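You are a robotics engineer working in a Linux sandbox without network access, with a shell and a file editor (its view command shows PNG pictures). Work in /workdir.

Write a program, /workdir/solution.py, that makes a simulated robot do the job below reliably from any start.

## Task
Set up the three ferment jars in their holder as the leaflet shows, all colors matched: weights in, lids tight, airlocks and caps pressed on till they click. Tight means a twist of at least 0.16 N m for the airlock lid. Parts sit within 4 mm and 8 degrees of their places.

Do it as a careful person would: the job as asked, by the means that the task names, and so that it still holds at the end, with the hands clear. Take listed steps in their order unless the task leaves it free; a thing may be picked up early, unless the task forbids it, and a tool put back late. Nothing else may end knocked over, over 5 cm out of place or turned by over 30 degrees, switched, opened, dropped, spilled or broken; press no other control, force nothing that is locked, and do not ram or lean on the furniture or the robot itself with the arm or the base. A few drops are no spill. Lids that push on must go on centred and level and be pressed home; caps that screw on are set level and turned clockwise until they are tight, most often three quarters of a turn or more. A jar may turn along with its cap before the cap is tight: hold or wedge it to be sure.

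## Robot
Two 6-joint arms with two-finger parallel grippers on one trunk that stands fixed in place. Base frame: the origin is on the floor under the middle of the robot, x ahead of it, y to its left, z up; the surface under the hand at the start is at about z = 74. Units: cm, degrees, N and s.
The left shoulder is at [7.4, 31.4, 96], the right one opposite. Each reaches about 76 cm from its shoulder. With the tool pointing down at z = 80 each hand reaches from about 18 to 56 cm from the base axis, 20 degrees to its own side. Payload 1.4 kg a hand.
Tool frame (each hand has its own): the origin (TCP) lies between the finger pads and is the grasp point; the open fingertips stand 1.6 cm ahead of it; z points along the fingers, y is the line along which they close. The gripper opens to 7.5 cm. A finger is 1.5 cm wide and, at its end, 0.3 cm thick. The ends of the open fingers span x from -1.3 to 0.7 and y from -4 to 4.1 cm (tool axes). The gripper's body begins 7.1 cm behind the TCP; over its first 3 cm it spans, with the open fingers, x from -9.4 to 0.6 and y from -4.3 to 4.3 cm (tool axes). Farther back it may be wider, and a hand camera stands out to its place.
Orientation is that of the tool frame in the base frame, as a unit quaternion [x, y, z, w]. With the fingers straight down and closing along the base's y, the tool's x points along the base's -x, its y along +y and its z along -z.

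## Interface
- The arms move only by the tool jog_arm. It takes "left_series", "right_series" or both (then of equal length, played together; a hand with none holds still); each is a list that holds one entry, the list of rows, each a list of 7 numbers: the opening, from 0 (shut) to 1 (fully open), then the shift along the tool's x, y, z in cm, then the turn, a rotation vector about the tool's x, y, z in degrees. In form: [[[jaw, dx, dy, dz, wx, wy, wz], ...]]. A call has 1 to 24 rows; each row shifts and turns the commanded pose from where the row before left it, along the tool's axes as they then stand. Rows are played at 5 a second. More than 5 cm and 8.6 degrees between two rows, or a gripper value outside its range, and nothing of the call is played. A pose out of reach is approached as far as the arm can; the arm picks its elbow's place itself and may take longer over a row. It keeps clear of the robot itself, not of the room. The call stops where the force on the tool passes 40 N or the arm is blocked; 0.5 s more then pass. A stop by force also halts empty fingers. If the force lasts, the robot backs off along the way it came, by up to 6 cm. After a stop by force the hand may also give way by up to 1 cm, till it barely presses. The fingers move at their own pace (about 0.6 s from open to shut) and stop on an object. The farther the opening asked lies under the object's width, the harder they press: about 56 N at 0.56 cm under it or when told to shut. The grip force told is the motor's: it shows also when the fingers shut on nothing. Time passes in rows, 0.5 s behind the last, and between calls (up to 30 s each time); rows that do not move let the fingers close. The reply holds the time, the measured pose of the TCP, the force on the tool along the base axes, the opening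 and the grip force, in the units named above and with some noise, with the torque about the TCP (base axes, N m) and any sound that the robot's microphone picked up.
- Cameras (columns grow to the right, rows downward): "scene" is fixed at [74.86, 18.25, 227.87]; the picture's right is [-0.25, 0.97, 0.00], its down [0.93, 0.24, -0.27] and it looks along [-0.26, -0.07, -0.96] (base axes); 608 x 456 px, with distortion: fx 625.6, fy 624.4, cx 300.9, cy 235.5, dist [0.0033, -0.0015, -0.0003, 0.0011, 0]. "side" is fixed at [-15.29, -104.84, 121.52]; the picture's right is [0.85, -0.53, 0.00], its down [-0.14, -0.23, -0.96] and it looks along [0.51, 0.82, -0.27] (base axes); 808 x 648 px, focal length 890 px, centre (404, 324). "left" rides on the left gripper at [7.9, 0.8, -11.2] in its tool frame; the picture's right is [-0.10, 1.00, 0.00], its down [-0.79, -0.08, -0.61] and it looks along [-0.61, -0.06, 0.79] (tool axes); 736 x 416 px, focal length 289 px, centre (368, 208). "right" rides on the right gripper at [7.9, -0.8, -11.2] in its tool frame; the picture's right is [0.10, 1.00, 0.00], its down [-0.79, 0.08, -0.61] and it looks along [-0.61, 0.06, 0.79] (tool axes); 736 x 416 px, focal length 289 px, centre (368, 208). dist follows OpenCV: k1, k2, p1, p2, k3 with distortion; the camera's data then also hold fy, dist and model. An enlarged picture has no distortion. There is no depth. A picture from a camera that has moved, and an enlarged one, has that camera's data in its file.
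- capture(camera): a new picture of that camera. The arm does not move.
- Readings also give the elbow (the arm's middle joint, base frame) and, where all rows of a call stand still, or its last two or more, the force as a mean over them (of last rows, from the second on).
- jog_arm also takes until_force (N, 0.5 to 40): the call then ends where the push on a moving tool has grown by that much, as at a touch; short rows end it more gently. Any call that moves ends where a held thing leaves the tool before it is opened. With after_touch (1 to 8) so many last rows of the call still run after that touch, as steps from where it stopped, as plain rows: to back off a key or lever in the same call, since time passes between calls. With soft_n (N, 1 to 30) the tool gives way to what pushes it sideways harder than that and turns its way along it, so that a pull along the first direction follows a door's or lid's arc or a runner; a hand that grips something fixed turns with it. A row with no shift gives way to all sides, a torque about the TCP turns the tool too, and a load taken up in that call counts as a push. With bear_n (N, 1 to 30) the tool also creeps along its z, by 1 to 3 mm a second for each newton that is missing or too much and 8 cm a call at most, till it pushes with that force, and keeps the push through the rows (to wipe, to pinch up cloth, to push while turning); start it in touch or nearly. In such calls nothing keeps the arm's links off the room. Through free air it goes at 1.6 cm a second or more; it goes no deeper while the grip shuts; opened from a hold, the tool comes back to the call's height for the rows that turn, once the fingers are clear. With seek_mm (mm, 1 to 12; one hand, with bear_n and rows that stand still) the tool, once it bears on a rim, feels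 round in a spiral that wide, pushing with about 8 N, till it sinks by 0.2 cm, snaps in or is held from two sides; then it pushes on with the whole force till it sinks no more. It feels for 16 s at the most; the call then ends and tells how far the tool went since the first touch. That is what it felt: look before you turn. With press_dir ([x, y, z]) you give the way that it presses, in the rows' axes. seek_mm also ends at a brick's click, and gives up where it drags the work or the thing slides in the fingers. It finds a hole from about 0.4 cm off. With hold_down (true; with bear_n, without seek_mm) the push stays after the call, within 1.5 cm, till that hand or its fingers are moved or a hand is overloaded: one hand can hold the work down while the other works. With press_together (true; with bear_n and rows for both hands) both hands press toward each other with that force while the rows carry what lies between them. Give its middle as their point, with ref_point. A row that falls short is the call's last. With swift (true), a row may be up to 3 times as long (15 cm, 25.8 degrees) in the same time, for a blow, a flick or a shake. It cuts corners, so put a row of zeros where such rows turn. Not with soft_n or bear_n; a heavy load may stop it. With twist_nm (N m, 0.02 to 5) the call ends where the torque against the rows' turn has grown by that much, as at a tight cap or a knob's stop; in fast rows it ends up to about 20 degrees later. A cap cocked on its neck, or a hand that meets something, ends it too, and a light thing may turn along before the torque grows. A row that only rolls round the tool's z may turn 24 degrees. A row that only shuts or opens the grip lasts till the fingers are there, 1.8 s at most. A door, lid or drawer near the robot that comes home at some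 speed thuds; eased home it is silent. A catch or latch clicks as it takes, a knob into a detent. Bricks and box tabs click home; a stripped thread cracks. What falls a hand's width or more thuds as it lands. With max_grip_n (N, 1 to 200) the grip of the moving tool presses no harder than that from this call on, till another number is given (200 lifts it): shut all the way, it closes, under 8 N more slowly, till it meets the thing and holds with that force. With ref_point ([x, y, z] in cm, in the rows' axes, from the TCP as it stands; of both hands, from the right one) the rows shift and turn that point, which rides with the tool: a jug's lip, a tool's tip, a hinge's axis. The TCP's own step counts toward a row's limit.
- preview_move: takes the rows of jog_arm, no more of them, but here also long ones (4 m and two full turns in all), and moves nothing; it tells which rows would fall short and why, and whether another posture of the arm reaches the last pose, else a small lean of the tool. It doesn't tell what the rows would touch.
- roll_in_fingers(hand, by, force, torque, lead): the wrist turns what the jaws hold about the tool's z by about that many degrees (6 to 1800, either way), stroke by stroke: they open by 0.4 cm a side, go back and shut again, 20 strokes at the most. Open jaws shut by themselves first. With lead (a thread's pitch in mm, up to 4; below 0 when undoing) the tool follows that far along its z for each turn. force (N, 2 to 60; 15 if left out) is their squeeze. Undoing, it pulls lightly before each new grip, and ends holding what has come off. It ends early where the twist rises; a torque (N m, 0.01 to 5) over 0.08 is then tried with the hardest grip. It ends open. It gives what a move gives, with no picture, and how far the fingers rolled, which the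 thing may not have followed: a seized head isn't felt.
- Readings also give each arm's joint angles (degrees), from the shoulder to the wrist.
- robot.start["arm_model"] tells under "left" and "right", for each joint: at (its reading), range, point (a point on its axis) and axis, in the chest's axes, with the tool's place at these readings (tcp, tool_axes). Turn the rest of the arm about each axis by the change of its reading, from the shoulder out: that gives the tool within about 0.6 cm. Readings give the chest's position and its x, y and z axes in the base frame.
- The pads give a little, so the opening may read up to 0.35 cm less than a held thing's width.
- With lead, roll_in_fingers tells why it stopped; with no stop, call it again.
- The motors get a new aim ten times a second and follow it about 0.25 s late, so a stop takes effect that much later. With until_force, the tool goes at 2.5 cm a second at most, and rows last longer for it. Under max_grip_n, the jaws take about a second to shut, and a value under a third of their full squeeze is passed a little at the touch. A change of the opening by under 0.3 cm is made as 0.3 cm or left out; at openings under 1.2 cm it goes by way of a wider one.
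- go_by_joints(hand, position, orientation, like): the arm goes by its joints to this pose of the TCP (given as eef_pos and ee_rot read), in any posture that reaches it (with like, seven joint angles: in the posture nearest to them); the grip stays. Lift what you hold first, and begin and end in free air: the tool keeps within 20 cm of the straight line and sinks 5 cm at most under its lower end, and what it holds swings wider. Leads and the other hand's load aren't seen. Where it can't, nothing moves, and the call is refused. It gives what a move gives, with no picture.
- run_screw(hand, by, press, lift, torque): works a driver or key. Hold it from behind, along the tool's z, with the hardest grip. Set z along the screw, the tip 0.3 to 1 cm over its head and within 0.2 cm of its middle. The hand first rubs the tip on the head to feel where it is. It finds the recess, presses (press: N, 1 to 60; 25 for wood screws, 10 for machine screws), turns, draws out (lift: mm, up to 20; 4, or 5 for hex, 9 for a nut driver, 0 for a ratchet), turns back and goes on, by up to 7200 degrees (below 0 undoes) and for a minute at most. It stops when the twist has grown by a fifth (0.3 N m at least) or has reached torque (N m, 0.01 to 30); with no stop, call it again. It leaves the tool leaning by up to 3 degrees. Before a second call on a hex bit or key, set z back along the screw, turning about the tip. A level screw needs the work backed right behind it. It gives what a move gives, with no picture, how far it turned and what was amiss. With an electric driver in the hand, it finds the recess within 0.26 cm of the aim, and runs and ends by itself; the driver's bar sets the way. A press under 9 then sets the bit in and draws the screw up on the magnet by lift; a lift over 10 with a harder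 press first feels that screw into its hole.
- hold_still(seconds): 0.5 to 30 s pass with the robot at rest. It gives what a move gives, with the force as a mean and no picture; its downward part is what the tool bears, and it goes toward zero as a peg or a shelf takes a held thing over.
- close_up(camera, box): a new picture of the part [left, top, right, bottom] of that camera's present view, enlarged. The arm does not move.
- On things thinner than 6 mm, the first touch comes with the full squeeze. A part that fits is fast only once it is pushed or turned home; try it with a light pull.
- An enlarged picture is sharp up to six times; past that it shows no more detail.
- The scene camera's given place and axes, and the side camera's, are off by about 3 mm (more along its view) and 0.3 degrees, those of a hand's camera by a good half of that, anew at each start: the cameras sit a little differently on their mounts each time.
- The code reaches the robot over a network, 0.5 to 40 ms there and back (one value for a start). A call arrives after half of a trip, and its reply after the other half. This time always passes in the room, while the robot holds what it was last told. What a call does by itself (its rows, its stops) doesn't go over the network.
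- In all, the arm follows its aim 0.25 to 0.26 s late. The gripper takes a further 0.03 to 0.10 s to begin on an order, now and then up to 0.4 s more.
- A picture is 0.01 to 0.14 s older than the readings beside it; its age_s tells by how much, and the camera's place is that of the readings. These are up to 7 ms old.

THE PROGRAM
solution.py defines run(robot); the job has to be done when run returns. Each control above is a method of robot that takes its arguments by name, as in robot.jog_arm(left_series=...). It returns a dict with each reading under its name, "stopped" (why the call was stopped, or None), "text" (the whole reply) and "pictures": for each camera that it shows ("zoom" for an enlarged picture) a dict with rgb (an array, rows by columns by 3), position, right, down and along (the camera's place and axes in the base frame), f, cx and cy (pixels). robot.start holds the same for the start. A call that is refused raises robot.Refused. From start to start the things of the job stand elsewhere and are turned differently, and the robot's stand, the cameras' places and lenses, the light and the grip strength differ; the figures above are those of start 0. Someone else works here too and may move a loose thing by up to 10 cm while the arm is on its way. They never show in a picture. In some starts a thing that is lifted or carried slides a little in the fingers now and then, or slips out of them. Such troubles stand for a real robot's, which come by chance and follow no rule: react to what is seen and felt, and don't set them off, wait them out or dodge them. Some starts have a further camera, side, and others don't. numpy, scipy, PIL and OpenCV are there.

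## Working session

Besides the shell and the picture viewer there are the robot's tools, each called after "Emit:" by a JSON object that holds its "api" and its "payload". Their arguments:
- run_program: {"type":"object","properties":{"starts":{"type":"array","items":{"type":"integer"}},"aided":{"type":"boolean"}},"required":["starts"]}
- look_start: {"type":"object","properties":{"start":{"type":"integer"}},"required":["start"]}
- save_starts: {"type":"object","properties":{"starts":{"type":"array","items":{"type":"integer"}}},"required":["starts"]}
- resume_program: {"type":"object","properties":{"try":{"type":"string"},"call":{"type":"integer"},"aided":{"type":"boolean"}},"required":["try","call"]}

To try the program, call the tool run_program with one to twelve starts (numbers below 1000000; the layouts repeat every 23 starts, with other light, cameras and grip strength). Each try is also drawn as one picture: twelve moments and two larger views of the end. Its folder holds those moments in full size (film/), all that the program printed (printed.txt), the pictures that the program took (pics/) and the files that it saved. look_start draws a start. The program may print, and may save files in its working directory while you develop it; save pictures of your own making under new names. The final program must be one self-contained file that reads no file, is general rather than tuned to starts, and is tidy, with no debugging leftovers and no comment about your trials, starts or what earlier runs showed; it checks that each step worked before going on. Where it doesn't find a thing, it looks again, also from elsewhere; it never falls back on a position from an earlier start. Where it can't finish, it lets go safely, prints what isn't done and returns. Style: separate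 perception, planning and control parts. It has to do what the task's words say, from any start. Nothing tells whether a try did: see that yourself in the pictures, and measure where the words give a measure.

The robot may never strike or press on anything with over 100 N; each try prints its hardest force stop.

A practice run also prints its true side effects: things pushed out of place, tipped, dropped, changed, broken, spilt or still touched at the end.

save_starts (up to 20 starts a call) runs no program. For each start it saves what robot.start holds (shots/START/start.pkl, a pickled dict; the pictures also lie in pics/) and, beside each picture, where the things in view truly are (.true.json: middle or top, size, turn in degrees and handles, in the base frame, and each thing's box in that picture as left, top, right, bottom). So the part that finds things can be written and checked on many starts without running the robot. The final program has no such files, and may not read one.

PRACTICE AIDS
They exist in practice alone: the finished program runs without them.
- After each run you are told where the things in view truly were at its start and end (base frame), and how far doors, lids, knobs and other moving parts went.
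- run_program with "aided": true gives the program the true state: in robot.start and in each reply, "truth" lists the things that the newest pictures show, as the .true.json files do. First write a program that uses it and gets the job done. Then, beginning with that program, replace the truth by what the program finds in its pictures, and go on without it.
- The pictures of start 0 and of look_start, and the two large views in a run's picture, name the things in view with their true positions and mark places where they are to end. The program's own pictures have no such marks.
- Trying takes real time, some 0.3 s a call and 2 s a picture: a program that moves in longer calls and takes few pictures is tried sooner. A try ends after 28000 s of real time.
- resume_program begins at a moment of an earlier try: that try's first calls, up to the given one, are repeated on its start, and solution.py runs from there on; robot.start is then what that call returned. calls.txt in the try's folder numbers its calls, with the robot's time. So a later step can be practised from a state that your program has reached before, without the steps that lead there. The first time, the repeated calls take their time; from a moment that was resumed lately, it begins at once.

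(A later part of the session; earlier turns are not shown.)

```bash
cd /workdir; cat src/e_model.py
```

```text
# ======================================================================================
# Perception: what is known of the table and of where the hands and cameras truly are
# ======================================================================================

COLOURS = ('green', 'purple', 'orange')
SHAPES = {
    'holder': holder_shape(), 'jar tray': tray_shape(10, 13),
    'parts tray': tray_shape(11, 13, STANDS), 'leaflet': leaflet_shape(),
    'jar': jar_shape(), 'weight': weight_shape(), 'lid': lid_shape(), 'airlock': airlock_shape(), 'cap': cap_shape(),
}


class Spec(NamedTuple):
    """How a kind of part goes onto the thing below it."""
    below: str
    seat: float         # the height of its foot above that thing's foot in the end
    travel: float       # how far above the seat it meets the rim
    rest: float         # how far above the seat it comes to rest, if it has to be screwed or pressed home
    leeway: float       # how far off centre it may meet the rim
    squeeze: float
    weight: float


SPECS = {
    'jar': Spec('holder', POCKET_FLOOR, 1.4, 0.0, 0.17, 40, 3.0),
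    'weight': Spec('jar', 7.5, 3.3, 0.0, 0.22, 25, 0.4),
    'lid': Spec('jar', 9.5, 1.3, 0.6, 0.14, 30, 0.15),
    'airlock': Spec('lid', 1.4, 1.2, 0.1, 0.14, 35, 0.1),
    'cap': Spec('airlock', 6.33, 0.7, 0.1, 0.1, 35, 0.05),
}


class Thing:
    """A thing on the table. Its pose is kept relative to its base: a hand, another thing or nothing."""

    def __init__(self, kind, colour=None, T=None):
        self.kind, self.colour = kind, colour
        self.base, self.local = None, T
        self.seated = False     # it rests in its place
        self.engaged = False    # its thread or its snap has taken, so that it must not be lifted
        self.fitted = False     # it is screwed or pressed home, where it has to be
        self.tried = set()      # the grips that have been used on it

    @property
    def shape(self):
        return SHAPES[self.kind]

    def __str__(self):
        return f'{self.colour} {self.kind}' if self.colour else self.kind

    @property
    def T(self):
        base = np.eye(4) if self.base is None else self.base.T
        return None if base is None or self.local is None else base @ self.local

    @T.setter
    def T(self, T):
        self.local = T if self.base is None else inv(self.base.T) @ T

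    def attach(self, base):
        T, self.base = self.T, base
        self.T = T

    def lose(self):
        self.base, self.local, self.seated = None, None, False


class Calibration:
    """A Kalman filter over the errors of the cameras' poses and the places of the large flat things.

    An arm's errors are offsets of its six joints, of its base and of its tool.
    """

    ARM = np.r_[[1.3 * DEG] * 6, [0.8] * 3, [0.4 * DEG] * 3, [0.2] * 3, [0.4 * DEG] * 3]
    SCENE = np.r_[0.4, 0.4, 0.8, [0.35 * DEG] * 3]
    PLANAR = [0, 1, 5]

    def __init__(self, landmarks):
        deviations = {'left': self.ARM, 'right': self.ARM, 'scene': self.SCENE}
        deviations.update({thing: np.array([1.0, 1.0, 3 * DEG]) for thing in landmarks})
        ends = np.cumsum([len(d) for d in deviations.values()])
        self.index = {key: np.arange(end - len(d), end) for (key, d), end in zip(deviations.items(), ends)}
        self.covariance = np.diag(np.concatenate(list(deviations.values())) ** 2)
        self.errors = {key: np.zeros(len(deviations[key])) for key in ('left', 'right', 'scene')}

    def loosen(self, thing, shift, turn):
        """Allows for the thing having moved by about that much (cm, degrees)."""
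        i = self.index[thing]
        self.covariance[i, i] += np.array([shift, shift, turn * DEG]) ** 2

    def _model(self, shot, thing):
        lever = transport(thing.T[:3, 3] - shot.T[:3, 3])
        H = np.zeros((6, len(self.covariance)))
        H[:, self.index[shot.camera.name]] = -lever @ shot.sensitivity()
        if thing in self.index:
            H[self.PLANAR, self.index[thing]] = 1
        play = spread(0.08, 0.2) if shot.hand else spread(0.03, 0.02)
        return H, lever @ np.linalg.inv(play) @ lever.T

    def expectation(self, shot, thing):
        """The covariance of the pose at which this shot will show the thing."""
        H, noise = self._model(shot, thing)
        return H @ self.covariance @ H.T + noise

    def update(self, shot, thing, fit):
        H, noise = self._model(shot, thing)
        prior = H @ self.covariance @ H.T + noise
        gain = self.covariance @ H.T @ np.linalg.inv(prior)
        step = gain @ difference(fit.T, thing.T)
        self.covariance -= gain @ (prior - np.linalg.inv(np.linalg.inv(prior) + fit.information)) @ gain.T
        for key, i in self.index.items():
            if key in self.errors:
                self.errors[key] += step[i]
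            else:
                key.T = stepped(key.T, np.eye(6)[:, self.PLANAR] @ step[i])


class SceneCamera:
    """The fixed camera, described like an arm that never moves."""

    name, q, shape, mount = 'scene', None, None, np.eye(4)

    def __init__(self, picture, calibration):
        self.lens, self.given, self.errors = picture, View(picture).camera, calibration.errors['scene']

    def pose_at(self, _):
        return stepped(self.given, self.errors)

    def sensitivity(self, _):
        return np.eye(6)


class Shot:
    """A picture and the posture it was taken in, so that its camera's pose follows the calibration."""

    def __init__(self, camera, picture, arms):
        self.camera, self.q, self.hand, self._view = camera, camera.q, camera.shape, View(picture)
        self.other_hands = [(arm.shape, arm.T) for arm in arms if arm is not camera]
        self.correction = np.eye(4)

    @property
    def T(self):
        return self.correction @ self.camera.pose_at(self.q)

    def sensitivity(self):
        return self.camera.sensitivity(self.q)

    def view(self, things=()):
        """The picture, with the hands and these things as what may hide others."""
        hands = self.other_hands + [(self.hand, self.T)] * bool(self.hand)
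        self._view.camera = self.T @ self.camera.mount
        self._view.blockers = [(thing.shape, thing.T) for thing in things] + hands
        return self._view


def ground_height(points, boards):
    """The height of the table, or of the tray or holder, under each point."""
    height = np.full(points.shape[:-1], TABLE)
    for board in boards:
        x, y, top = BOARD_SIZES[board.kind]
        inside = (np.abs(apply(inv(board.T), points)[..., :2]) < (x / 2, y / 2)).all(-1)
        height = np.where(inside, TABLE + top, height)
    return height


def resting_pose(shape, T, boards):
    """The pose near T in which the thing's middle lies lowest: level, or tipped over the edge of a board."""
    middle = apply(T, shape.middle)
    points = apply(T, shape.skin) - middle
    points = points[points[:, 2] < points[:, 2].min() + 1.3]
    ground = ground_height(points + middle, boards)
    if np.ptp(ground) == 0:
        return shifted(T, UP * (ground[0] - points[:, 2].min() - middle[2]))
    points = points[::len(points) // 250 + 1]
    tips = np.array([np.zeros(3)] + [level(a * DEG) * tip * DEG for tip in range(3, 25, 3) for a in range(0, 360, 30)])
    moved = points @ Rotation.from_rotvec(tips).as_matrix().transpose(0, 2, 1)
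    heights = (ground_height(moved + middle, boards) - moved[..., 2]).max(1)
    best = (heights + 0.1 * np.linalg.norm(tips, axis=1)).argmin()
    return shifted(turned(T, tips[best], middle), UP * (heights[best] - middle[2]))


def candidate_poses(thing, spot, floor):
    """The ways in which a thing may lie with its coloured part at that spot."""
    if thing.kind == 'airlock':
        turns = [rot(UP * yaw * DEG) @ rot((0, 90 * DEG, 0)) for yaw in range(0, 360, 15)]
        return [pose(np.r_[spot[:2], floor + thing.shape.radius] - 2.5 * R[:, 2], R) for R in turns]
    yaws = range(0, 90, 15) if thing.kind == 'jar' else [0]
    return [pose((*spot[:2], floor), rot(UP * yaw * DEG)) for yaw in yaws]


def pose_doubt(thing, T, shift, height, tilt, spin):
    """The information matrix for a thing at about T. A round thing's turn about its axis is left alone."""
    if thing.kind != 'airlock' or T[2, 2] > 0.7:
        turn = spread(1, (tilt, tilt, spin if thing.kind == 'jar' else 0.5), T[:3, :3])[3:, 3:]
    else:
        aside = unit(np.cross(UP, T[:3, 2]))
        turn = spread(1, (tilt, spin, 0.5), np.column_stack([aside, np.cross(T[:3, 2], aside), T[:3, 2]]))[3:, 3:]
    information = spread((shift, shift, height), 1)
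    information[3:, 3:] = turn
    lever = transport(T[:3, :3] @ thing.shape.middle)
    return lever.T @ information @ lever


def find_part(sights, thing, world):
    """Looks for a thing among what the known things leave unexplained. Gives its pose and a score up to 1."""
    known = world.known([thing])
    boards = [other for other in known if other.kind in BOARD_SIZES]
    for sight in sights:
        sight.account_for(known)
    z = TABLE + {'jar': 5.0, 'airlock': 2.4}.get(thing.kind, 1.6)
    matches = []
    for spot in colour_spots(sights, own_paint(thing), z, 5, world.holder):
        poses = candidate_poses(thing, spot, ground_height(spot, boards))
        matches += [(*match, False) for match in match_paints(sights, thing, poses, spot, 2.0)]
    for tray in boards if thing.kind == 'airlock' else ():
        for x, y in STANDS if tray.kind == 'parts tray' else ():
            T = tray.T @ pose((x, y, STAND_SEAT))
            matches += [(*match, True) for match in match_paints(sights, thing, [T], T[:3, 3] + 3 * UP, 0.3)]
    solid = [other for other in known if other not in boards]
    points = np.vstack([thing.shape.extent[::4], thing.shape.middle + np.outer((-0.5, 0, 0.5), thing.shape.middle)])
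    room = clearance(np.array([match[1] for match in matches] + [np.eye(4)]), points, solid, False)
    matches = [(score + 0.3 * min(0, spare + 0.6), *rest) for (score, *rest), spare in zip(matches, room)]
    matches.sort(key=lambda match: -match[0])
    guesses = []
    for score, T, in_stand in matches[:10]:
        if score < max(-0.2, matches[0][0] - 0.12):
            break
        nudges = [] if in_stand else [np.zeros(3)] + [0.6 * level(a * DEG) for a in range(0, 360, 90)]
        for rest in [shifted(resting_pose(thing.shape, shifted(T, nudge), boards), -nudge) for nudge in nudges] or [T]:
            gaps = [np.abs(difference(rest, other)) / np.r_[1.5, 1.5, 0.5, [8 * DEG] * 2, 20 * DEG] for _, other in guesses]
            if all(gap.max() > 1 for gap in gaps) and sum(gap[:2].max() < 3 for gap in gaps) < 4:
                guesses.append((score, rest))
    best = (0.0, None)
    for score, T in guesses:
        views = clearest_views([sight.shot.view(known) for sight in sights], thing.shape, T)
        fit = search_pose(views, thing.shape, T, pose_doubt(thing, T, 0.35, 0.15, 3, 7), 0.3, 1, 400)
        best = max(best, ((score + fit.merit) / 2, fit.T), key=lambda pair: pair[0])
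    return best[::-1]


def clearest_views(views, shape, T, count=4):
    """The views that show the most of a shape, in the most detail."""
    points = apply(T, shape.extent[::3])
    worth = [view.shows(points).mean() ** 2 * view.scale(T[:3, 3]) for view in views]
    return [views[i] for i in np.argsort(worth)[::-1][:count] if worth[i] >= 0.3 * max(worth)]


class World:
    """The things of the job, each with its pose once it has been found."""

    KINDS = ('jar', 'weight', 'lid', 'airlock', 'cap')

    def __init__(self):
        self.holder, self.leaflet = Thing('holder'), Thing('leaflet')
        self.trays = [Thing('parts tray'), Thing('jar tray')]
        self.boards = [self.holder, *self.trays]
        self.parts = {kind: [Thing(kind, None if kind == 'weight' else colour) for colour in COLOURS]
                      for kind in self.KINDS}
        self.things = [*self.boards, self.leaflet, *itertools.chain(*self.parts.values())]

    def known(self, but=()):
        return [thing for thing in self.things if thing not in but and thing.T is not None]

    def place_of(self, part):
        """The part's place in the row of three."""
        return self.parts[part.kind].index(part)

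    def below(self, part):
        kind = SPECS[part.kind].below
        return self.holder if kind == 'holder' else self.parts[kind][self.place_of(part)]

    def seat(self, part, below=None):
        """The pose in which a part is to end, given that of the thing below it."""
        x, y = ((self.place_of(part) - 1) * POCKET_PITCH, POCKET_OFFSET) if part.kind == 'jar' else (0, 0)
        return (self.below(part).T if below is None else below) @ pose((x, y, SPECS[part.kind].seat))

    def put_in_seat(self, part, fitted):
        """Notes that a part rests in its place, and from now on moves with the holder."""
        part.base, part.seated, part.fitted = self.holder, True, fitted
        part.T = shifted(self.seat(part), UP * (0 if fitted else SPECS[part.kind].rest))

    def loose(self):
        return [thing for thing in self.known() if thing.kind in SPECS and thing.base is None]

    def fixed_to(self, thing):
        return [thing] + [other for other in self.known() if other.base is thing]

    def missing(self):
        return [thing for thing in self.things if thing.local is None]


class Eyes:
    """Takes pictures and keeps the world and the calibration up to date with them."""

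    def __init__(self, robot, world, calibration, arms):
        self.robot, self.world, self.calibration, self.arms = robot, world, calibration, arms
        self.scene = SceneCamera(robot.start['pictures']['scene'], calibration)
        self.gains = {}

    def shoot(self, camera, points=None, most=3.0):
        """A picture; enlarged, by most at the most, to what it takes to show these points."""
        if points is None:
            picture = self.robot.capture(camera=camera.name)['pictures'][camera.name]
        else:
            view = View(camera.lens, camera.pose_at(camera.q) @ camera.mount)
            size = np.array(view.size, float)
            pixels = np.clip(view.project(points), 0, size)
            span = size * np.clip((np.ptp(pixels, axis=0) / size).max(), 1 / most, 1)
            low = np.clip((pixels.min(0) + pixels.max(0) - span) / 2, 0, size - span)
            corners = [int(value) for value in np.r_[low, low + span]]
            picture = self.robot.close_up(camera=camera.name, box=corners)['pictures']['zoom']
        if camera is not self.scene:
            camera.locate(View(picture).camera @ inv(camera.mount))
        return Shot(camera, picture, self.arms)

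    def overview(self):
        """Enlarged pictures of the whole table from the fixed camera."""
        return [self.shoot(self.scene, box((22, y, TABLE), (76, y + 44, TABLE + 2)), 4) for y in (-52, -14, 24)]

    def sights(self, shots):
        for name in {shot.camera.name for shot in shots} - set(self.gains):
            self.gains[name] = colour_balance([shot.view() for shot in shots if shot.camera.name == name])
        return [Sight(shot, self.gains[shot.camera.name]) for shot in shots]

    def calibrate(self, shots, boards):
        """Refines the cameras' poses and the boards' places, beginning with the most telling pictures.

        Gives the boards that ought to show but are not where they were thought to be.
        """
        world, pairs, merits = self.world, [], {}
        for shot, board in itertools.product(shots, (board for board in boards if board.local is not None)):
            shape, others = Group(world.fixed_to(board)), world.known(world.fixed_to(board))
            length = seen_edges(shot.view(others), shape, board.T, 1.0)[3].sum()
            pairs += [(length + 1000 * (shot.hand is None), shot, board, shape, others)] * int(length > 35)
        for _, shot, board, shape, others in sorted(pairs, key=lambda pair: -pair[0]):
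            doubt = self.calibration.expectation(shot, board)
            wide = np.sqrt(np.diag(doubt)[:2].max()) > 0.5
            fit = search_pose([shot.view(others)], shape, board.T, np.linalg.inv(doubt), 0.5, *((3, 2000) if wide else (1, 300)))
            merits[board] = max(merits.get(board, 0), fit.merit)
            if fit.merit > 0.35 and fit.surprise < 30:
                self.calibration.update(shot, board, fit)
        return [board for board, merit in merits.items() if merit <= 0.35]

    def follow_boards(self, shots):
        """Calibrates, and allows for boards having been nudged. Gives those that have gone farther."""
        for board in self.world.boards:
            self.calibration.loosen(board, 0.08, 0.3)
        strayed = self.calibrate(shots, self.world.boards)
        for board in strayed:
            self.calibration.loosen(board, 1.0, 3.0)
        return self.calibrate(shots, strayed)

    def find_boards(self, sights):
        """Finds those of the holder and the trays that are missing, with the camera that shows them best."""
        world = self.world
        trays_lost = any(tray.local is None for tray in world.trays)
        cameras = [[s for s in sights if s.shot.camera.name == name] for name in ('scene', 'left', 'right')]
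        for board in (board for board in world.boards if board.local is None):
            x, y, top = BOARD_SIZES[board.kind]
            pattern, yaws = (HOLDER_PATTERN, 360) if board is world.holder else (board_pattern(x / 2, y / 2), 180)
            taken = [other.T for other in world.boards if other.local is not None]
            best = (None, 0.25)
            for own in filter(None, cameras):
                found = find_flat(own, pattern, TABLE + top, np.arange(0, yaws, 6) * DEG, taken)
                best = max(best, found, key=lambda pair: pair[1])
                if best[1] > 0.4:
                    break
            board.T = best[0]
            self.calibration.loosen(board, 1.0, 2.0)
        if trays_lost and all(tray.local is not None for tray in world.trays):
            self.tell_trays_apart(sights)

    def tell_trays_apart(self, sights):
        """The trays differ in their width and in the stands that one of them has."""
        places, merits, poses = [tray.T for tray in self.world.trays], {}, {}
        for (i, tray), (j, place) in itertools.product(enumerate(self.world.trays), enumerate(places)):
            views = clearest_views([sight.shot.view() for sight in sights], tray.shape, place, 3)
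            merits[i, j] = -1
            for T in (place @ pose(rotation=rot(UP * k * np.pi / 2)) for k in range(4)):
                merit = sum(search_pose([view], tray.shape, T, spread((1, 1, 0.4), (1, 1, 2)), 0.6, 1, 500).score for view in views)
                if merit > merits[i, j]:
                    merits[i, j], poses[i, j] = merit, T
        swap = int(merits[0, 1] + merits[1, 0] > merits[0, 0] + merits[1, 1])
        for i, tray in enumerate(self.world.trays):
            tray.T = poses[i, i ^ swap]

    def find_leaflet(self, sights):
        leaflet = self.world.leaflet
        near = [sight for sight in sights if sight.shot.hand]
        T, score = find_flat(near, LEAFLET_PATTERN, TABLE + 0.3, np.arange(-45, 46, 3) * DEG)
        if score > 0.3:
            views = clearest_views([sight.shot.view() for sight in near], leaflet.shape, T)
            leaflet.T = search_pose(views, leaflet.shape, T, spread((0.5, 1.5, 0.05), (0.1, 0.1, 1.5)), 1.0, 2, 600).T

    def find_parts(self, sights, parts):
        for part in sorted(parts, key=lambda part: -part.shape.radius):
            T, score = find_part(sights, part, self.world)
            if score > 0.2:
                part.base, part.T = None, T

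    def forget_moved(self, sights):
        """Forgets the places of the loose parts whose colours no longer show there. Gives these parts."""
        gone = []
        for part in self.world.loose():
            shares = [colour_share(sight, part, self.world.known([part])) for sight in sights]
            if max((share for share in shares if share is not None), default=1) < 0.2:
                gone.append(part)
        for part in gone:
            part.lose()
        return gone

    def make_out(self, shots):
        """Finds whatever is missing or has moved in pictures of the whole table."""
        world, sights = self.world, self.sights(shots)
        for board in self.follow_boards(shots):
            board.lose()
        lost = [board for board in world.boards if board.local is None]
        self.find_boards(sights)
        self.calibrate(shots, lost)
        for sight in sights:
            sight.account_for(())
        if world.leaflet.local is None:
            self.find_leaflet(sights)
        self.forget_moved(sights)
        self.find_parts(sights, [thing for thing in world.missing() if thing.kind in SPECS])

    def watch(self, arm):
        """Looks round with a hand, and anew for loose parts that have moved. Tells if the holder is in its place."""
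        shots = [self.shoot(arm)]
        strayed = self.follow_boards(shots)
        sights = self.sights(shots)
        self.find_parts(sights, self.forget_moved(sights))
        return self.world.holder not in strayed

    def measure(self, shots, thing, information):
        """Fits a thing, with whatever is fixed to it, near where it is thought to be."""
        group = self.world.fixed_to(thing)
        views = [shot.view(self.world.known(group)) for shot in shots]
        shape, spacing = (Group(group), 0.3) if thing.kind in BOARD_SIZES else (thing.shape, 0.15)
        fits = [search_pose(views, shape, thing.T, information, spacing, 4, 1500)]
        if fits[0].score < 0.42:
            fits.append(search_pose(views, shape, thing.T, information / 3, spacing, 8, 4000))
        return max(fits, key=lambda fit: fit.score - 0.004 * surprise(fit.T, thing.T, information) ** 0.8)

    def inspect(self, arm, part):
        """Measures a part that the hand is about to take or has just set down."""
        shot = self.shoot(arm, apply(part.T, 1.15 * part.shape.corners - (0, 0, 0.3)), 3)
        doubt = (0.2, 0.25, 1.5, 1) if part.seated else (0.4, 0.25, 4, 8)
        return self.measure([shot], part, pose_doubt(part, part.T, *doubt))

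    def measure_held(self, shots, arm, slide):
        """Measures how a part sits between the fingers, where it may have slid by about that much."""
        part, T = arm.held, arm.T
        information = spread((slide, 0.15, slide), (1.5, 15 * slide, 2.0), T[:3, :3])
        if part.kind != 'jar':
            information[3:, 3:] += np.outer(part.T[:3, 2], part.T[:3, 2]) / (0.5 * DEG) ** 2
        lever = transport(apply(T, PINCH) - part.T[:3, 3])
        return self.measure(shots, part, lever.T @ information @ lever)

    def view_seat(self, part, arm, spotter):
        """Shots of a part at its seat, by the hand and by a spotter, and that seat as the hand's camera has it.

        The spotter's shot is shifted till both show the thing below the part at the same place.
        """
        world, below = self.world, self.world.below(part)
        around = apply(world.seat(part), box((-5, -6, 0), (5, 5, 2))) if below is world.holder else apply(below.T, below.shape.extent)
        region = np.vstack([apply(part.T, 1.1 * part.shape.extent), around[around[:, 2] > around[:, 2].max() - 7.2]])
        shots = [self.shoot(arm, region, 4)]
        doubt = spread(0.2, 0.4) if below is world.holder else pose_doubt(below, below.T, 0.17, 0.12, 0.8, 1)
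        T = self.measure(shots, below, doubt).T
        if spotter:
            shot = self.shoot(spotter, region, 6)
            fit = self.measure([shot], below, np.linalg.inv(self.calibration.expectation(shot, below) + np.linalg.inv(spread(0.15, 0.3))))
            if fit.score > 0.25:
                shot.correction = T @ inv(fit.T)
                shots.append(shot)
        return shots, world.seat(part, T)
```

```bash
cd /workdir; cat src/h_skills.py src/i_job.py
```

```text
# ======================================================================================
# Control: the skills of the hands
# ======================================================================================

SEARCH = ((0, 0), (0, 0), (0.15, 0), (-0.15, 0), (0, 0.15), (0, -0.15))     # where a part is tried, from its seat
TURNING_GRIP, PRESSING_GRIP = 40, 200
SNUG_TWIST, TIGHT_TWIST = 0.15, 0.25    # N m; the task asks for 0.16
THREAD_LENGTH = 530 * DEG               # about the turn that takes a lid from its rest to its seat
SNAPPING = ('airlock', 'cap')
PUSHES = (13, 19, 25, 31)


def hand_for(arm, seat):
    """The hand's pose that brings the held part to a seat with the least turn."""
    part = arm.held
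    R = rot(turn_between(part.T[:3, 2], seat[:3, 2])) @ part.T[:3, :3]
    if part.kind == 'jar':
        R = rot(seat[:3, 2] * wrap(heading(seat[:3, 0]) - heading(R[:, 0]), np.pi / 2)) @ R
    return pose(seat[:3, 3], R) @ inv(part.local)


def misfit(T, seat):
    """How far a part at T is beside a seat and above it, and how many degrees it leans."""
    offset = apply(inv(seat), T[:3, 3])
    return np.linalg.norm(offset[:2]), offset[2], angle_between(T[:3, 2], seat[:3, 2]) / DEG


class Skills:
    """Takes, carries and fits parts, and raises Trouble where a step's check fails."""

    def __init__(self, arms, world, eyes):
        self.arms, self.world, self.eyes = arms, world, eyes
        self.spotter = None     # the free arm, while it looks at a seat from the side

    # ---- getting about

    def other(self, arm):
        return self.arms[arm is self.arms[0]]

    def go(self, arm, goal):
        """Takes a hand, with what it holds, to a pose by a clear route."""
        points = HAND_POINTS.at(max(arm.width, arm.opening))
        if arm.held:
            points = np.vstack([points, apply(arm.held.local, arm.held.shape.skin[::5])])
        route = plan_route(arm, self.other(arm), goal, points, self.world.known([arm.held]))
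        if route is None:
            raise NoRoute(f'the {arm.name} arm has no clear route')
        arm.travel(route)

    def park(self, arm):
        goal = polar_pose(arm, *PARKING)
        if np.linalg.norm(goal[:3, 3] - arm.T[:3, 3]) > 4:
            self.go(arm, goal)

    def park_free_hands(self):
        self.spotter = None
        for arm in self.arms * 2:
            with contextlib.suppress(Trouble):
                if not arm.held:
                    self.park(arm)

    def make_room_for(self, arm):
        self.spotter = None
        self.park(self.other(arm))

    def post_spotter(self, arm, part):
        """Has the free hand look at a part's seat from the side, if it can get to such a place."""
        if self.spotter is None:
            spotter, below = self.other(arm), self.world.below(part)
            radius = min(part.shape.radius, below.shape.radius)
            points = np.vstack([outline(SPECS[part.kind].travel + z, radius, count=8) for z in (-4 * (part.kind != 'jar'), -1, 0, 1)])
            spotter.opening = spotter.OPEN
            for goal in plan_lookouts(spotter, arm, apply(self.world.seat(part), points), self.world.known([part, below])):
                with contextlib.suppress(Trouble):
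                    self.go(spotter, goal)
                    self.eyes.watch(spotter)
                    self.spotter = spotter
                    return

    # ---- taking and letting go

    def take_hold(self, arm, part, grip, goal, squeeze):
        """Looks at a part from close by, and shuts the fingers on it near this pose of the hand. Gives that pose."""
        part.tried.add(grip)
        self.make_room_for(arm)
        arm.opening = widest_opening(goal, grip.width, self.world.known([part]))
        self.go(arm, standoff(arm, goal))
        thought = apply(part.T, part.shape.middle)
        if not self.eyes.watch(arm) and part.seated:
            raise Trouble('the holder has moved')
        if part.local is None or np.linalg.norm(apply(part.T, part.shape.middle) - thought) > 1.5:
            raise Trouble(f'the {part} has moved')
        fit = self.eyes.inspect(arm, part)
        if fit.score < 0.33:
            part.lose()
            raise Trouble(f'the {part} is not where it was')
        part.T = fit.T
        things, poses = self.world.known([part]), part.T @ grip.offsets
        turns = np.array([np.linalg.norm(difference(T, goal)[3:]) for T in poses])
        goal = best_pose(arm, poses[turns <= (turns.min() if part.seated else 25 * DEG)], grip.width + 1.2, things, 1.5)[1]
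        if goal is None:
            raise Trouble(f'the {part} needs another grasp')
        arm.opening = widest_opening(goal, grip.width, things)
        stop = shifted(goal, min(2.2, (arm.T[:3, 3] - goal[:3, 3]) @ way_out(goal)) * way_out(goal))
        arm.line(stop, 0.9)
        arm.settle(stop, apply(stop, PINCH), 0.15, 0.4, 1.0, 1)
        arm.line(goal, 0.9)
        goal = self.centre_fingers(arm, part, goal)
        self.shut(arm, part, grip, squeeze)
        return goal

    def centre_fingers(self, arm, part, goal):
        """Nudges the open fingers till a picture shows them round the part as meant. Gives the hand's pose for that."""
        for _ in range(3):
            arm.settle(goal, apply(goal, PINCH), 0.15, 0.2, 1.0, 3)
            fit = self.eyes.inspect(arm, part)
            if fit.score > 0.33:
                pinch = apply(goal, PINCH)
                goal = shifted(goal, apply(fit.T @ inv(part.T), pinch) - pinch)
                part.T = fit.T
            miss = np.linalg.norm(apply(goal, PINCH) - apply(arm.T, PINCH))
            if miss < 0.35:
                break
        if miss > 0.6:
            self.back_off(arm)
            raise Trouble(f'the fingers stay {miss:.1f} cm from their place on the {part}')
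        return goal

    def shut(self, arm, part, grip, squeeze):
        arm.set_opening(0, squeeze)
        if abs(arm.width - grip.width) > 0.55:
            raise Trouble(f'the fingers closed to {arm.width:.1f} cm on the {part}')
        part.attach(arm)
        part.local[1, 3] -= apply(part.local, grip.height * UP)[1]
        arm.held, arm.grip = part, grip

    def pick(self, arm, part, grip):
        spec = SPECS[part.kind]
        self.take_hold(arm, part, grip, best_grasp(arm, grip, part.T, self.world.known([part]))[1], spec.squeeze)
        arm.bear(spec.weight, 1)
        arm.line(shifted(arm.T, 2.3 * UP), 0.8)
        self.check_hold(arm)

    def check_hold(self, arm):
        if not arm.holds():
            raise Trouble(f'the {arm.held} has left the hand')

    def open_hand(self, arm, opening):
        arm.bear(0.0)
        if arm.held:
            arm.held.attach(self.world.holder if arm.held.seated else None)
            arm.held = None
        arm.set_opening(min(opening, arm.OPEN))

    def release(self, arm):
        """Opens the fingers where they are and draws the hand back."""
        self.open_hand(arm, arm.width + 1.3)
        self.back_off(arm)

    def back_off(self, arm):
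        arm.line(standoff(arm, arm.T), 1.0)

    def lower(self, arm, goal):
        """Lowers the held part till it rests. Gives how far above the goal that is."""
        arm.line(shifted(goal, -0.5 * UP), 0.45, free=False)
        arm.bear(-1.5, 1)
        return arm.T[2, 3] - goal[2, 3]

    def remeasure(self, arm, shots, slide):
        self.check_hold(arm)
        fit = self.eyes.measure_held(shots, arm, slide)
        if fit.score < 0.3:
            fit = max(fit, self.eyes.measure_held(shots, arm, 0.8), key=lambda fit: fit.merit)
        arm.held.T = fit.T

    def set_down(self, arm, spot):
        """Puts the held part on the table."""
        part = arm.held
        self.make_room_for(arm)
        goal = best_pose(arm, spot @ spins(part.kind) @ inv(part.local), arm.grip.width + 1.2, self.world.known([part]), 2.5)[1]
        if goal is None:
            raise Trouble(f'the {part} cannot be set down there')
        self.go(arm, shifted(goal, 1.5 * UP))
        self.eyes.watch(arm)
        self.remeasure(arm, [self.eyes.shoot(arm, apply(part.T, 1.2 * part.shape.corners))], 0.3)
        self.lower(arm, hand_for(arm, spot))
        self.release(arm)
        part.T = self.eyes.inspect(arm, part).T

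    # ---- bringing a part into its seat

    def line_up(self, arm, slide):
        """Measures the held part and the thing below it in the same pictures. Gives the part's seat."""
        shots, seat = self.eyes.view_seat(arm.held, arm, self.spotter)
        self.remeasure(arm, shots, slide)
        return seat

    def hover(self, arm, seat, nudge):
        """Brings the held part to just above the rim, nudged aside by that much. Gives the seat as seen from there."""
        part, spec = arm.held, SPECS[arm.held.kind]
        for _ in range(3):
            goal = shifted(hand_for(arm, seat), nudge + spec.travel * UP)
            if goal[2, 3] > arm.T[2, 3] - 1.2:
                arm.line(shifted(arm.T, (goal[2, 3] - arm.T[2, 3] + 1.6) * UP), 0.6, load=spec.weight)
            arm.line(shifted(goal, UP), 0.6)
            arm.descend(shifted(goal, 0.4 * UP), part.T[:3, 3])
            seat = self.line_up(arm, 0.12)
            aside, height, lean = misfit(part.T, shifted(seat, nudge))
            if aside < spec.leeway and height > spec.travel + 0.1 and lean < 2.5:
                break
        return seat

    def insert(self, arm):
        """Lowers the held part into its seat, trying again and nearby if it comes to rest on the rim."""
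        part, spec = arm.held, SPECS[arm.held.kind]
        self.make_room_for(arm)
        offsets = spins(part.kind) @ inv(part.local)
        _, goal, drop = best_release(arm, part.kind, offsets, arm.grip.width, self.world.seat(part), self.world.known([part]))
        if goal is None:
            raise BadHold(f'the {part} cannot be fitted as it is held')
        self.go(arm, shifted(goal, (spec.travel + 1.6 - drop) * UP))
        if not self.eyes.watch(arm):
            raise Trouble('the holder has moved')
        self.post_spotter(arm, part)
        seat = self.line_up(arm, 0.3)
        for x, y in SEARCH:
            seat = self.hover(arm, seat, (x, y, 0))
            goal = shifted(hand_for(arm, seat), (x, y, 0))
            arm.descend(shifted(goal, (spec.travel - 0.3) * UP), part.T[:3, 3])
            clicks = arm.clicks
            height = self.lower(arm, shifted(goal, (drop + spec.rest) * UP)) + drop + spec.rest
            part.engaged = part.kind in SNAPPING and arm.clicks > clicks
            part.seated = part.engaged or height < spec.travel - 0.35
            if not part.engaged and (spec.rest or not part.seated):
                seat = self.line_up(arm, 0.25)
                aside, height, lean = misfit(part.T, seat)
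                part.seated = aside < 0.3 and height < (spec.rest + spec.travel) / 2 and lean < 5
            if part.seated:
                return
        raise BadHold(f'the {part} does not go in')

    def confirm(self, arm, part, fastened):
        """Looks from two sides at a part that has been let go at its seat, and notes how it sits."""
        spec = SPECS[part.kind]
        self.world.put_in_seat(part, fastened)
        part.fitted = False
        self.eyes.watch(arm)
        self.post_spotter(arm, part)
        shots, seat = self.eyes.view_seat(part, arm, self.spotter)
        part.attach(None)
        part.T = shifted(seat, UP * (0 if fastened else spec.rest))
        fit = self.eyes.measure(shots, part, pose_doubt(part, part.T, 0.25, 0.4, 4, 3))
        aside, height, lean = misfit(fit.T, seat)
        if fit.score < 0.2:
            part.lose()
            raise Trouble(f'the {part} does not show in its place')
        astray = aside > 0.45 or height > spec.rest + 0.4 or lean > 7
        if astray and not part.engaged:
            part.T, part.seated = fit.T, False
            raise Trouble(f'the {part} is {aside:.1f} cm beside its seat, {height:.1f} above it and leans by {lean:.0f} degrees')
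        self.world.put_in_seat(part, fastened and (part.kind in SNAPPING or height < 0.35 and not astray))

    # ---- fastening

    def press(self, arm):
        """Presses the held part down, harder and harder. Tells if it has clicked."""
        part, clicks = arm.held, arm.clicks
        with contextlib.suppress(Stopped):
            arm.set_opening(0, PRESSING_GRIP)
            for force in np.unique(np.minimum(PUSHES, arm.hardest_push(arm.T))):
                if arm.clicks == clicks and not part.engaged:
                    arm.push(force)
        part.engaged |= arm.clicks > clicks
        return part.engaged

    def twist(self, arm, centre, arc, step, torque):
        """Turns the held lid clockwise till the twist has grown by torque. Gives the turn, and if that ended it."""
        start, stiff = arm.T, False
        arm.bear(-3.0)
        poses = np.array([turned(start, -angle * UP, centre) for angle in np.linspace(0, arc, int(arc / step - 0.01) + 2)[1:]])
        try:
            arm.follow(arm.joints_for(poses), free=False, twist_nm=torque)
        except Stopped as stop:
            if 'torque' not in str(stop):
                raise
            stiff = True
        return wrap(difference(start, arm.T)[5] - arc / 2) + arc / 2, stiff

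    def screw(self, arm, start, arc):
        """Turns the held lid stroke by stroke, each that long from the hand's pose start. Tells if it came tight.

        Once the twist has grown, slow and harder strokes test it; the more of them, the earlier that was.
        """
        lid, grip = arm.held, arm.grip
        centre, total, stalls = lid.T[:3, 3], 0.0, 0
        for _ in range(int(2 * THREAD_LENGTH / arc) + 6):
            stroke = (min(arc, 40 * DEG), 2 * DEG, TIGHT_TWIST) if stalls else (arc, 7.5 * DEG, SNUG_TWIST)
            turn, stiff = self.twist(arm, centre, *stroke)
            total, stalls = total + turn, (stalls + 1) * stiff
            lid.engaged |= total > np.pi
            if stalls >= (2 if total > 0.9 * THREAD_LENGTH else 4) and turn < 20 * DEG:
                return True
            self.open_hand(arm, 7.3)
            goal = shifted(start, -min(total / THREAD_LENGTH, 1) * SPECS['lid'].rest * UP)
            angles = np.linspace(max(turn, 0), 0, int(abs(turn) / (7.5 * DEG)) + 2)[1:]
            arm.follow(arm.joints_for(np.array([turned(goal, -angle * UP, centre) for angle in angles])))
            arm.settle(goal, apply(arm.T, PINCH), 0.2, 0.3, 2.0, 3)
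            self.shut(arm, lid, grip, TURNING_GRIP)
        return False

    def fasten(self, part):
        """Screws or presses a seated part home, from a new hold where need be, lets go and checks it."""
        arm = part.base if part.base in self.arms else None
        if arm and part.kind == 'lid':
            self.release(arm)
            self.world.put_in_seat(part, False)
            arm = None
        if arm is None:
            plan, squeeze = (plan_turn, TURNING_GRIP) if part.kind == 'lid' else (plan_press, SPECS[part.kind].squeeze)
            hold = plan(self.arms, part, self.world.known([part]))
            if hold.arm is None:
                part.tried.clear()
                raise Trouble(f'no hand can get hold of the {part}')
            arm = hold.arm
            start = self.take_hold(arm, part, hold.grip, hold.T, squeeze)
        fastened = self.screw(arm, start, hold.arc) if part.kind == 'lid' else not SPECS[part.kind].rest or self.press(arm)
        self.release(arm)
        self.confirm(arm, part, fastened)
        if not part.fitted:
            raise Trouble(f'the {part} is not yet home')

    # ---- after trouble

    def withdraw(self, arm):
        """Gets a hand clear of its work. It keeps what it carries."""
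        if arm.held and arm.held.seated:
            self.world.put_in_seat(arm.held, False)
        elif arm.held and not arm.holds():
            arm.held.lose()
            arm.held = None
        if arm.held and not arm.held.seated:
            goal = shifted(arm.T, 2 * UP)
            if np.isfinite(arm.strain(goal)):
                arm.line(goal, 0.8, load=SPECS[arm.held.kind].weight)
        else:
            self.release(arm)

    def look_in_seat(self, part):
        """Looks whether a part that has gone astray has fallen into its seat."""
        above = Thing(part.kind, T=shifted(self.world.seat(part), (SPECS[part.kind].travel + 1) * UP))
        hold = plan_press(self.arms, above, self.world.known())
        if hold.arm is not None:
            self.make_room_for(hold.arm)
            hold.arm.opening = min(hold.grip.width + 1.2, hold.arm.OPEN)
            self.go(hold.arm, standoff(hold.arm, hold.T))
            self.confirm(hold.arm, part, part.engaged if part.kind in SNAPPING else part.kind != 'lid')

    def put_away(self, arm):
        """Sets the held part down on the nearest free spot, if there is one."""
        spot = plan_set_down(arm, self.world.known([arm.held]))
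        if spot is not None:
            self.set_down(arm, spot)


# ======================================================================================
# The job
# ======================================================================================

ATTEMPTS = 8
SURVEYS = ({'left': ((18, 37, 100, 20), (-8, 32, 97, 3), (-30, 38, 100, 20)),
            'right': ((2, 37, 100, 20), (-12, 32, 97, 3), (-30, 38, 100, 20))},
           {'left': ((35, 34, 99, 10), (5, 44, 100, 15), (-20, 46, 100, 25), (-45, 32, 99, 5)),
            'right': ((20, 34, 99, 10), (-5, 44, 100, 15), (-25, 46, 100, 25), (-45, 32, 99, 5))})


class Job:
    """Fits the parts in the leaflet's order: all jars, then the weights, the lids, the airlocks and the caps."""

    def __init__(self, robot):
        self.world = World()
        calibration = Calibration(self.world.boards)
        self.arms = [Arm(robot, name, calibration) for name in ('left', 'right')]
        self.eyes = Eyes(robot, self.world, calibration, self.arms)
        self.skills = Skills(self.arms, self.world, self.eyes)

    def survey(self, places):
        """Looks over the whole table with the fixed camera and with each free hand."""
        free = [arm for arm in self.arms if not arm.held]
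        self.skills.park_free_hands()
        shots = self.eyes.overview() + [self.eyes.shoot(arm) for arm in self.arms if arm.held]
        for arm in free if len(free) == len(self.arms) else ():
            arm.opening = 0.5
            for place in places[arm.name]:
                with contextlib.suppress(Trouble):
                    self.skills.go(arm, polar_pose(arm, *place))
                    shots.append(self.eyes.shoot(arm))
            self.skills.park(arm)
        self.eyes.make_out(shots)

    def find(self, things):
        """Makes sure that the places of these things are known."""
        for places in (*SURVEYS, SURVEYS[0]):
            if any(thing.local is None for thing in things):
                with contextlib.suppress(Trouble):
                    self.survey(places)
        missing = [str(thing) for thing in things if thing.local is None]
        if missing:
            raise Trouble(f'not found: {", ".join(missing)}')

    def advance(self, part):
        """Takes a part as far as one grasp goes: into its seat and home, or to a spot for a better grasp."""
        world, skills = self.world, self.skills
        if not part.seated and part.base is None:
            move = plan_move(self.arms, part, world.seat(part), world.known([part]))
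            if move.arm is None:
                part.lose()
                part.tried.clear()
                raise Trouble(f'no hand can take the {part}')
            skills.pick(move.arm, part, move.grip)
            if move.spot is not None:
                return skills.set_down(move.arm, move.spot)
        if not part.seated:
            skills.insert(part.base)
        skills.fasten(part)

    def recover(self, part, trouble):
        """Gets the hands clear, and brings the world up to date."""
        for arm in self.arms:
            if arm.held or arm.opening == 0 or isinstance(trouble, Stopped):
                self.skills.withdraw(arm)
        if isinstance(trouble, BadHold) and part.base in self.arms:
            self.skills.put_away(part.base)
        if isinstance(trouble, NoRoute):
            self.skills.park_free_hands()
        if 'holder' in str(trouble):
            self.survey(SURVEYS[0])
        if part.local is None and self.world.holder.local is not None:
            self.skills.look_in_seat(part)

    def fit(self, part):
        for _ in range(ATTEMPTS):
            self.find([self.world.holder, part])
            try:
                self.advance(part)
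            except Trouble as trouble:
                print(f'{part}: {trouble}')
                with contextlib.suppress(Trouble):
                    self.recover(part, trouble)
            if part.fitted:
                return
        raise Trouble(f'the {part} could not be fitted')

    def work(self):
        for parts in self.world.parts.values():
            while todo := [part for part in parts if not part.fitted]:
                self.find([self.world.holder, *todo])
                self.fit(plan_next(self.arms, self.world, todo))

    def finish(self):
        """Leaves the hands empty and clear, and tells what is not done."""
        for arm in self.arms:
            for step in (self.skills.withdraw, self.skills.put_away, self.skills.release):
                if arm.held:
                    with contextlib.suppress(Trouble):
                        step(arm)
        self.skills.park_free_hands()
        undone = [str(part) for parts in self.world.parts.values() for part in parts if not part.fitted]
        print(f'Not done: {", ".join(undone)}.' if undone else 'All three jars are set up.')


def run(robot):
    job = Job(robot)
    try:
        job.work()
    except Trouble as trouble:
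        print(f'Giving up: {trouble}.')
    finally:
        job.finish()
```

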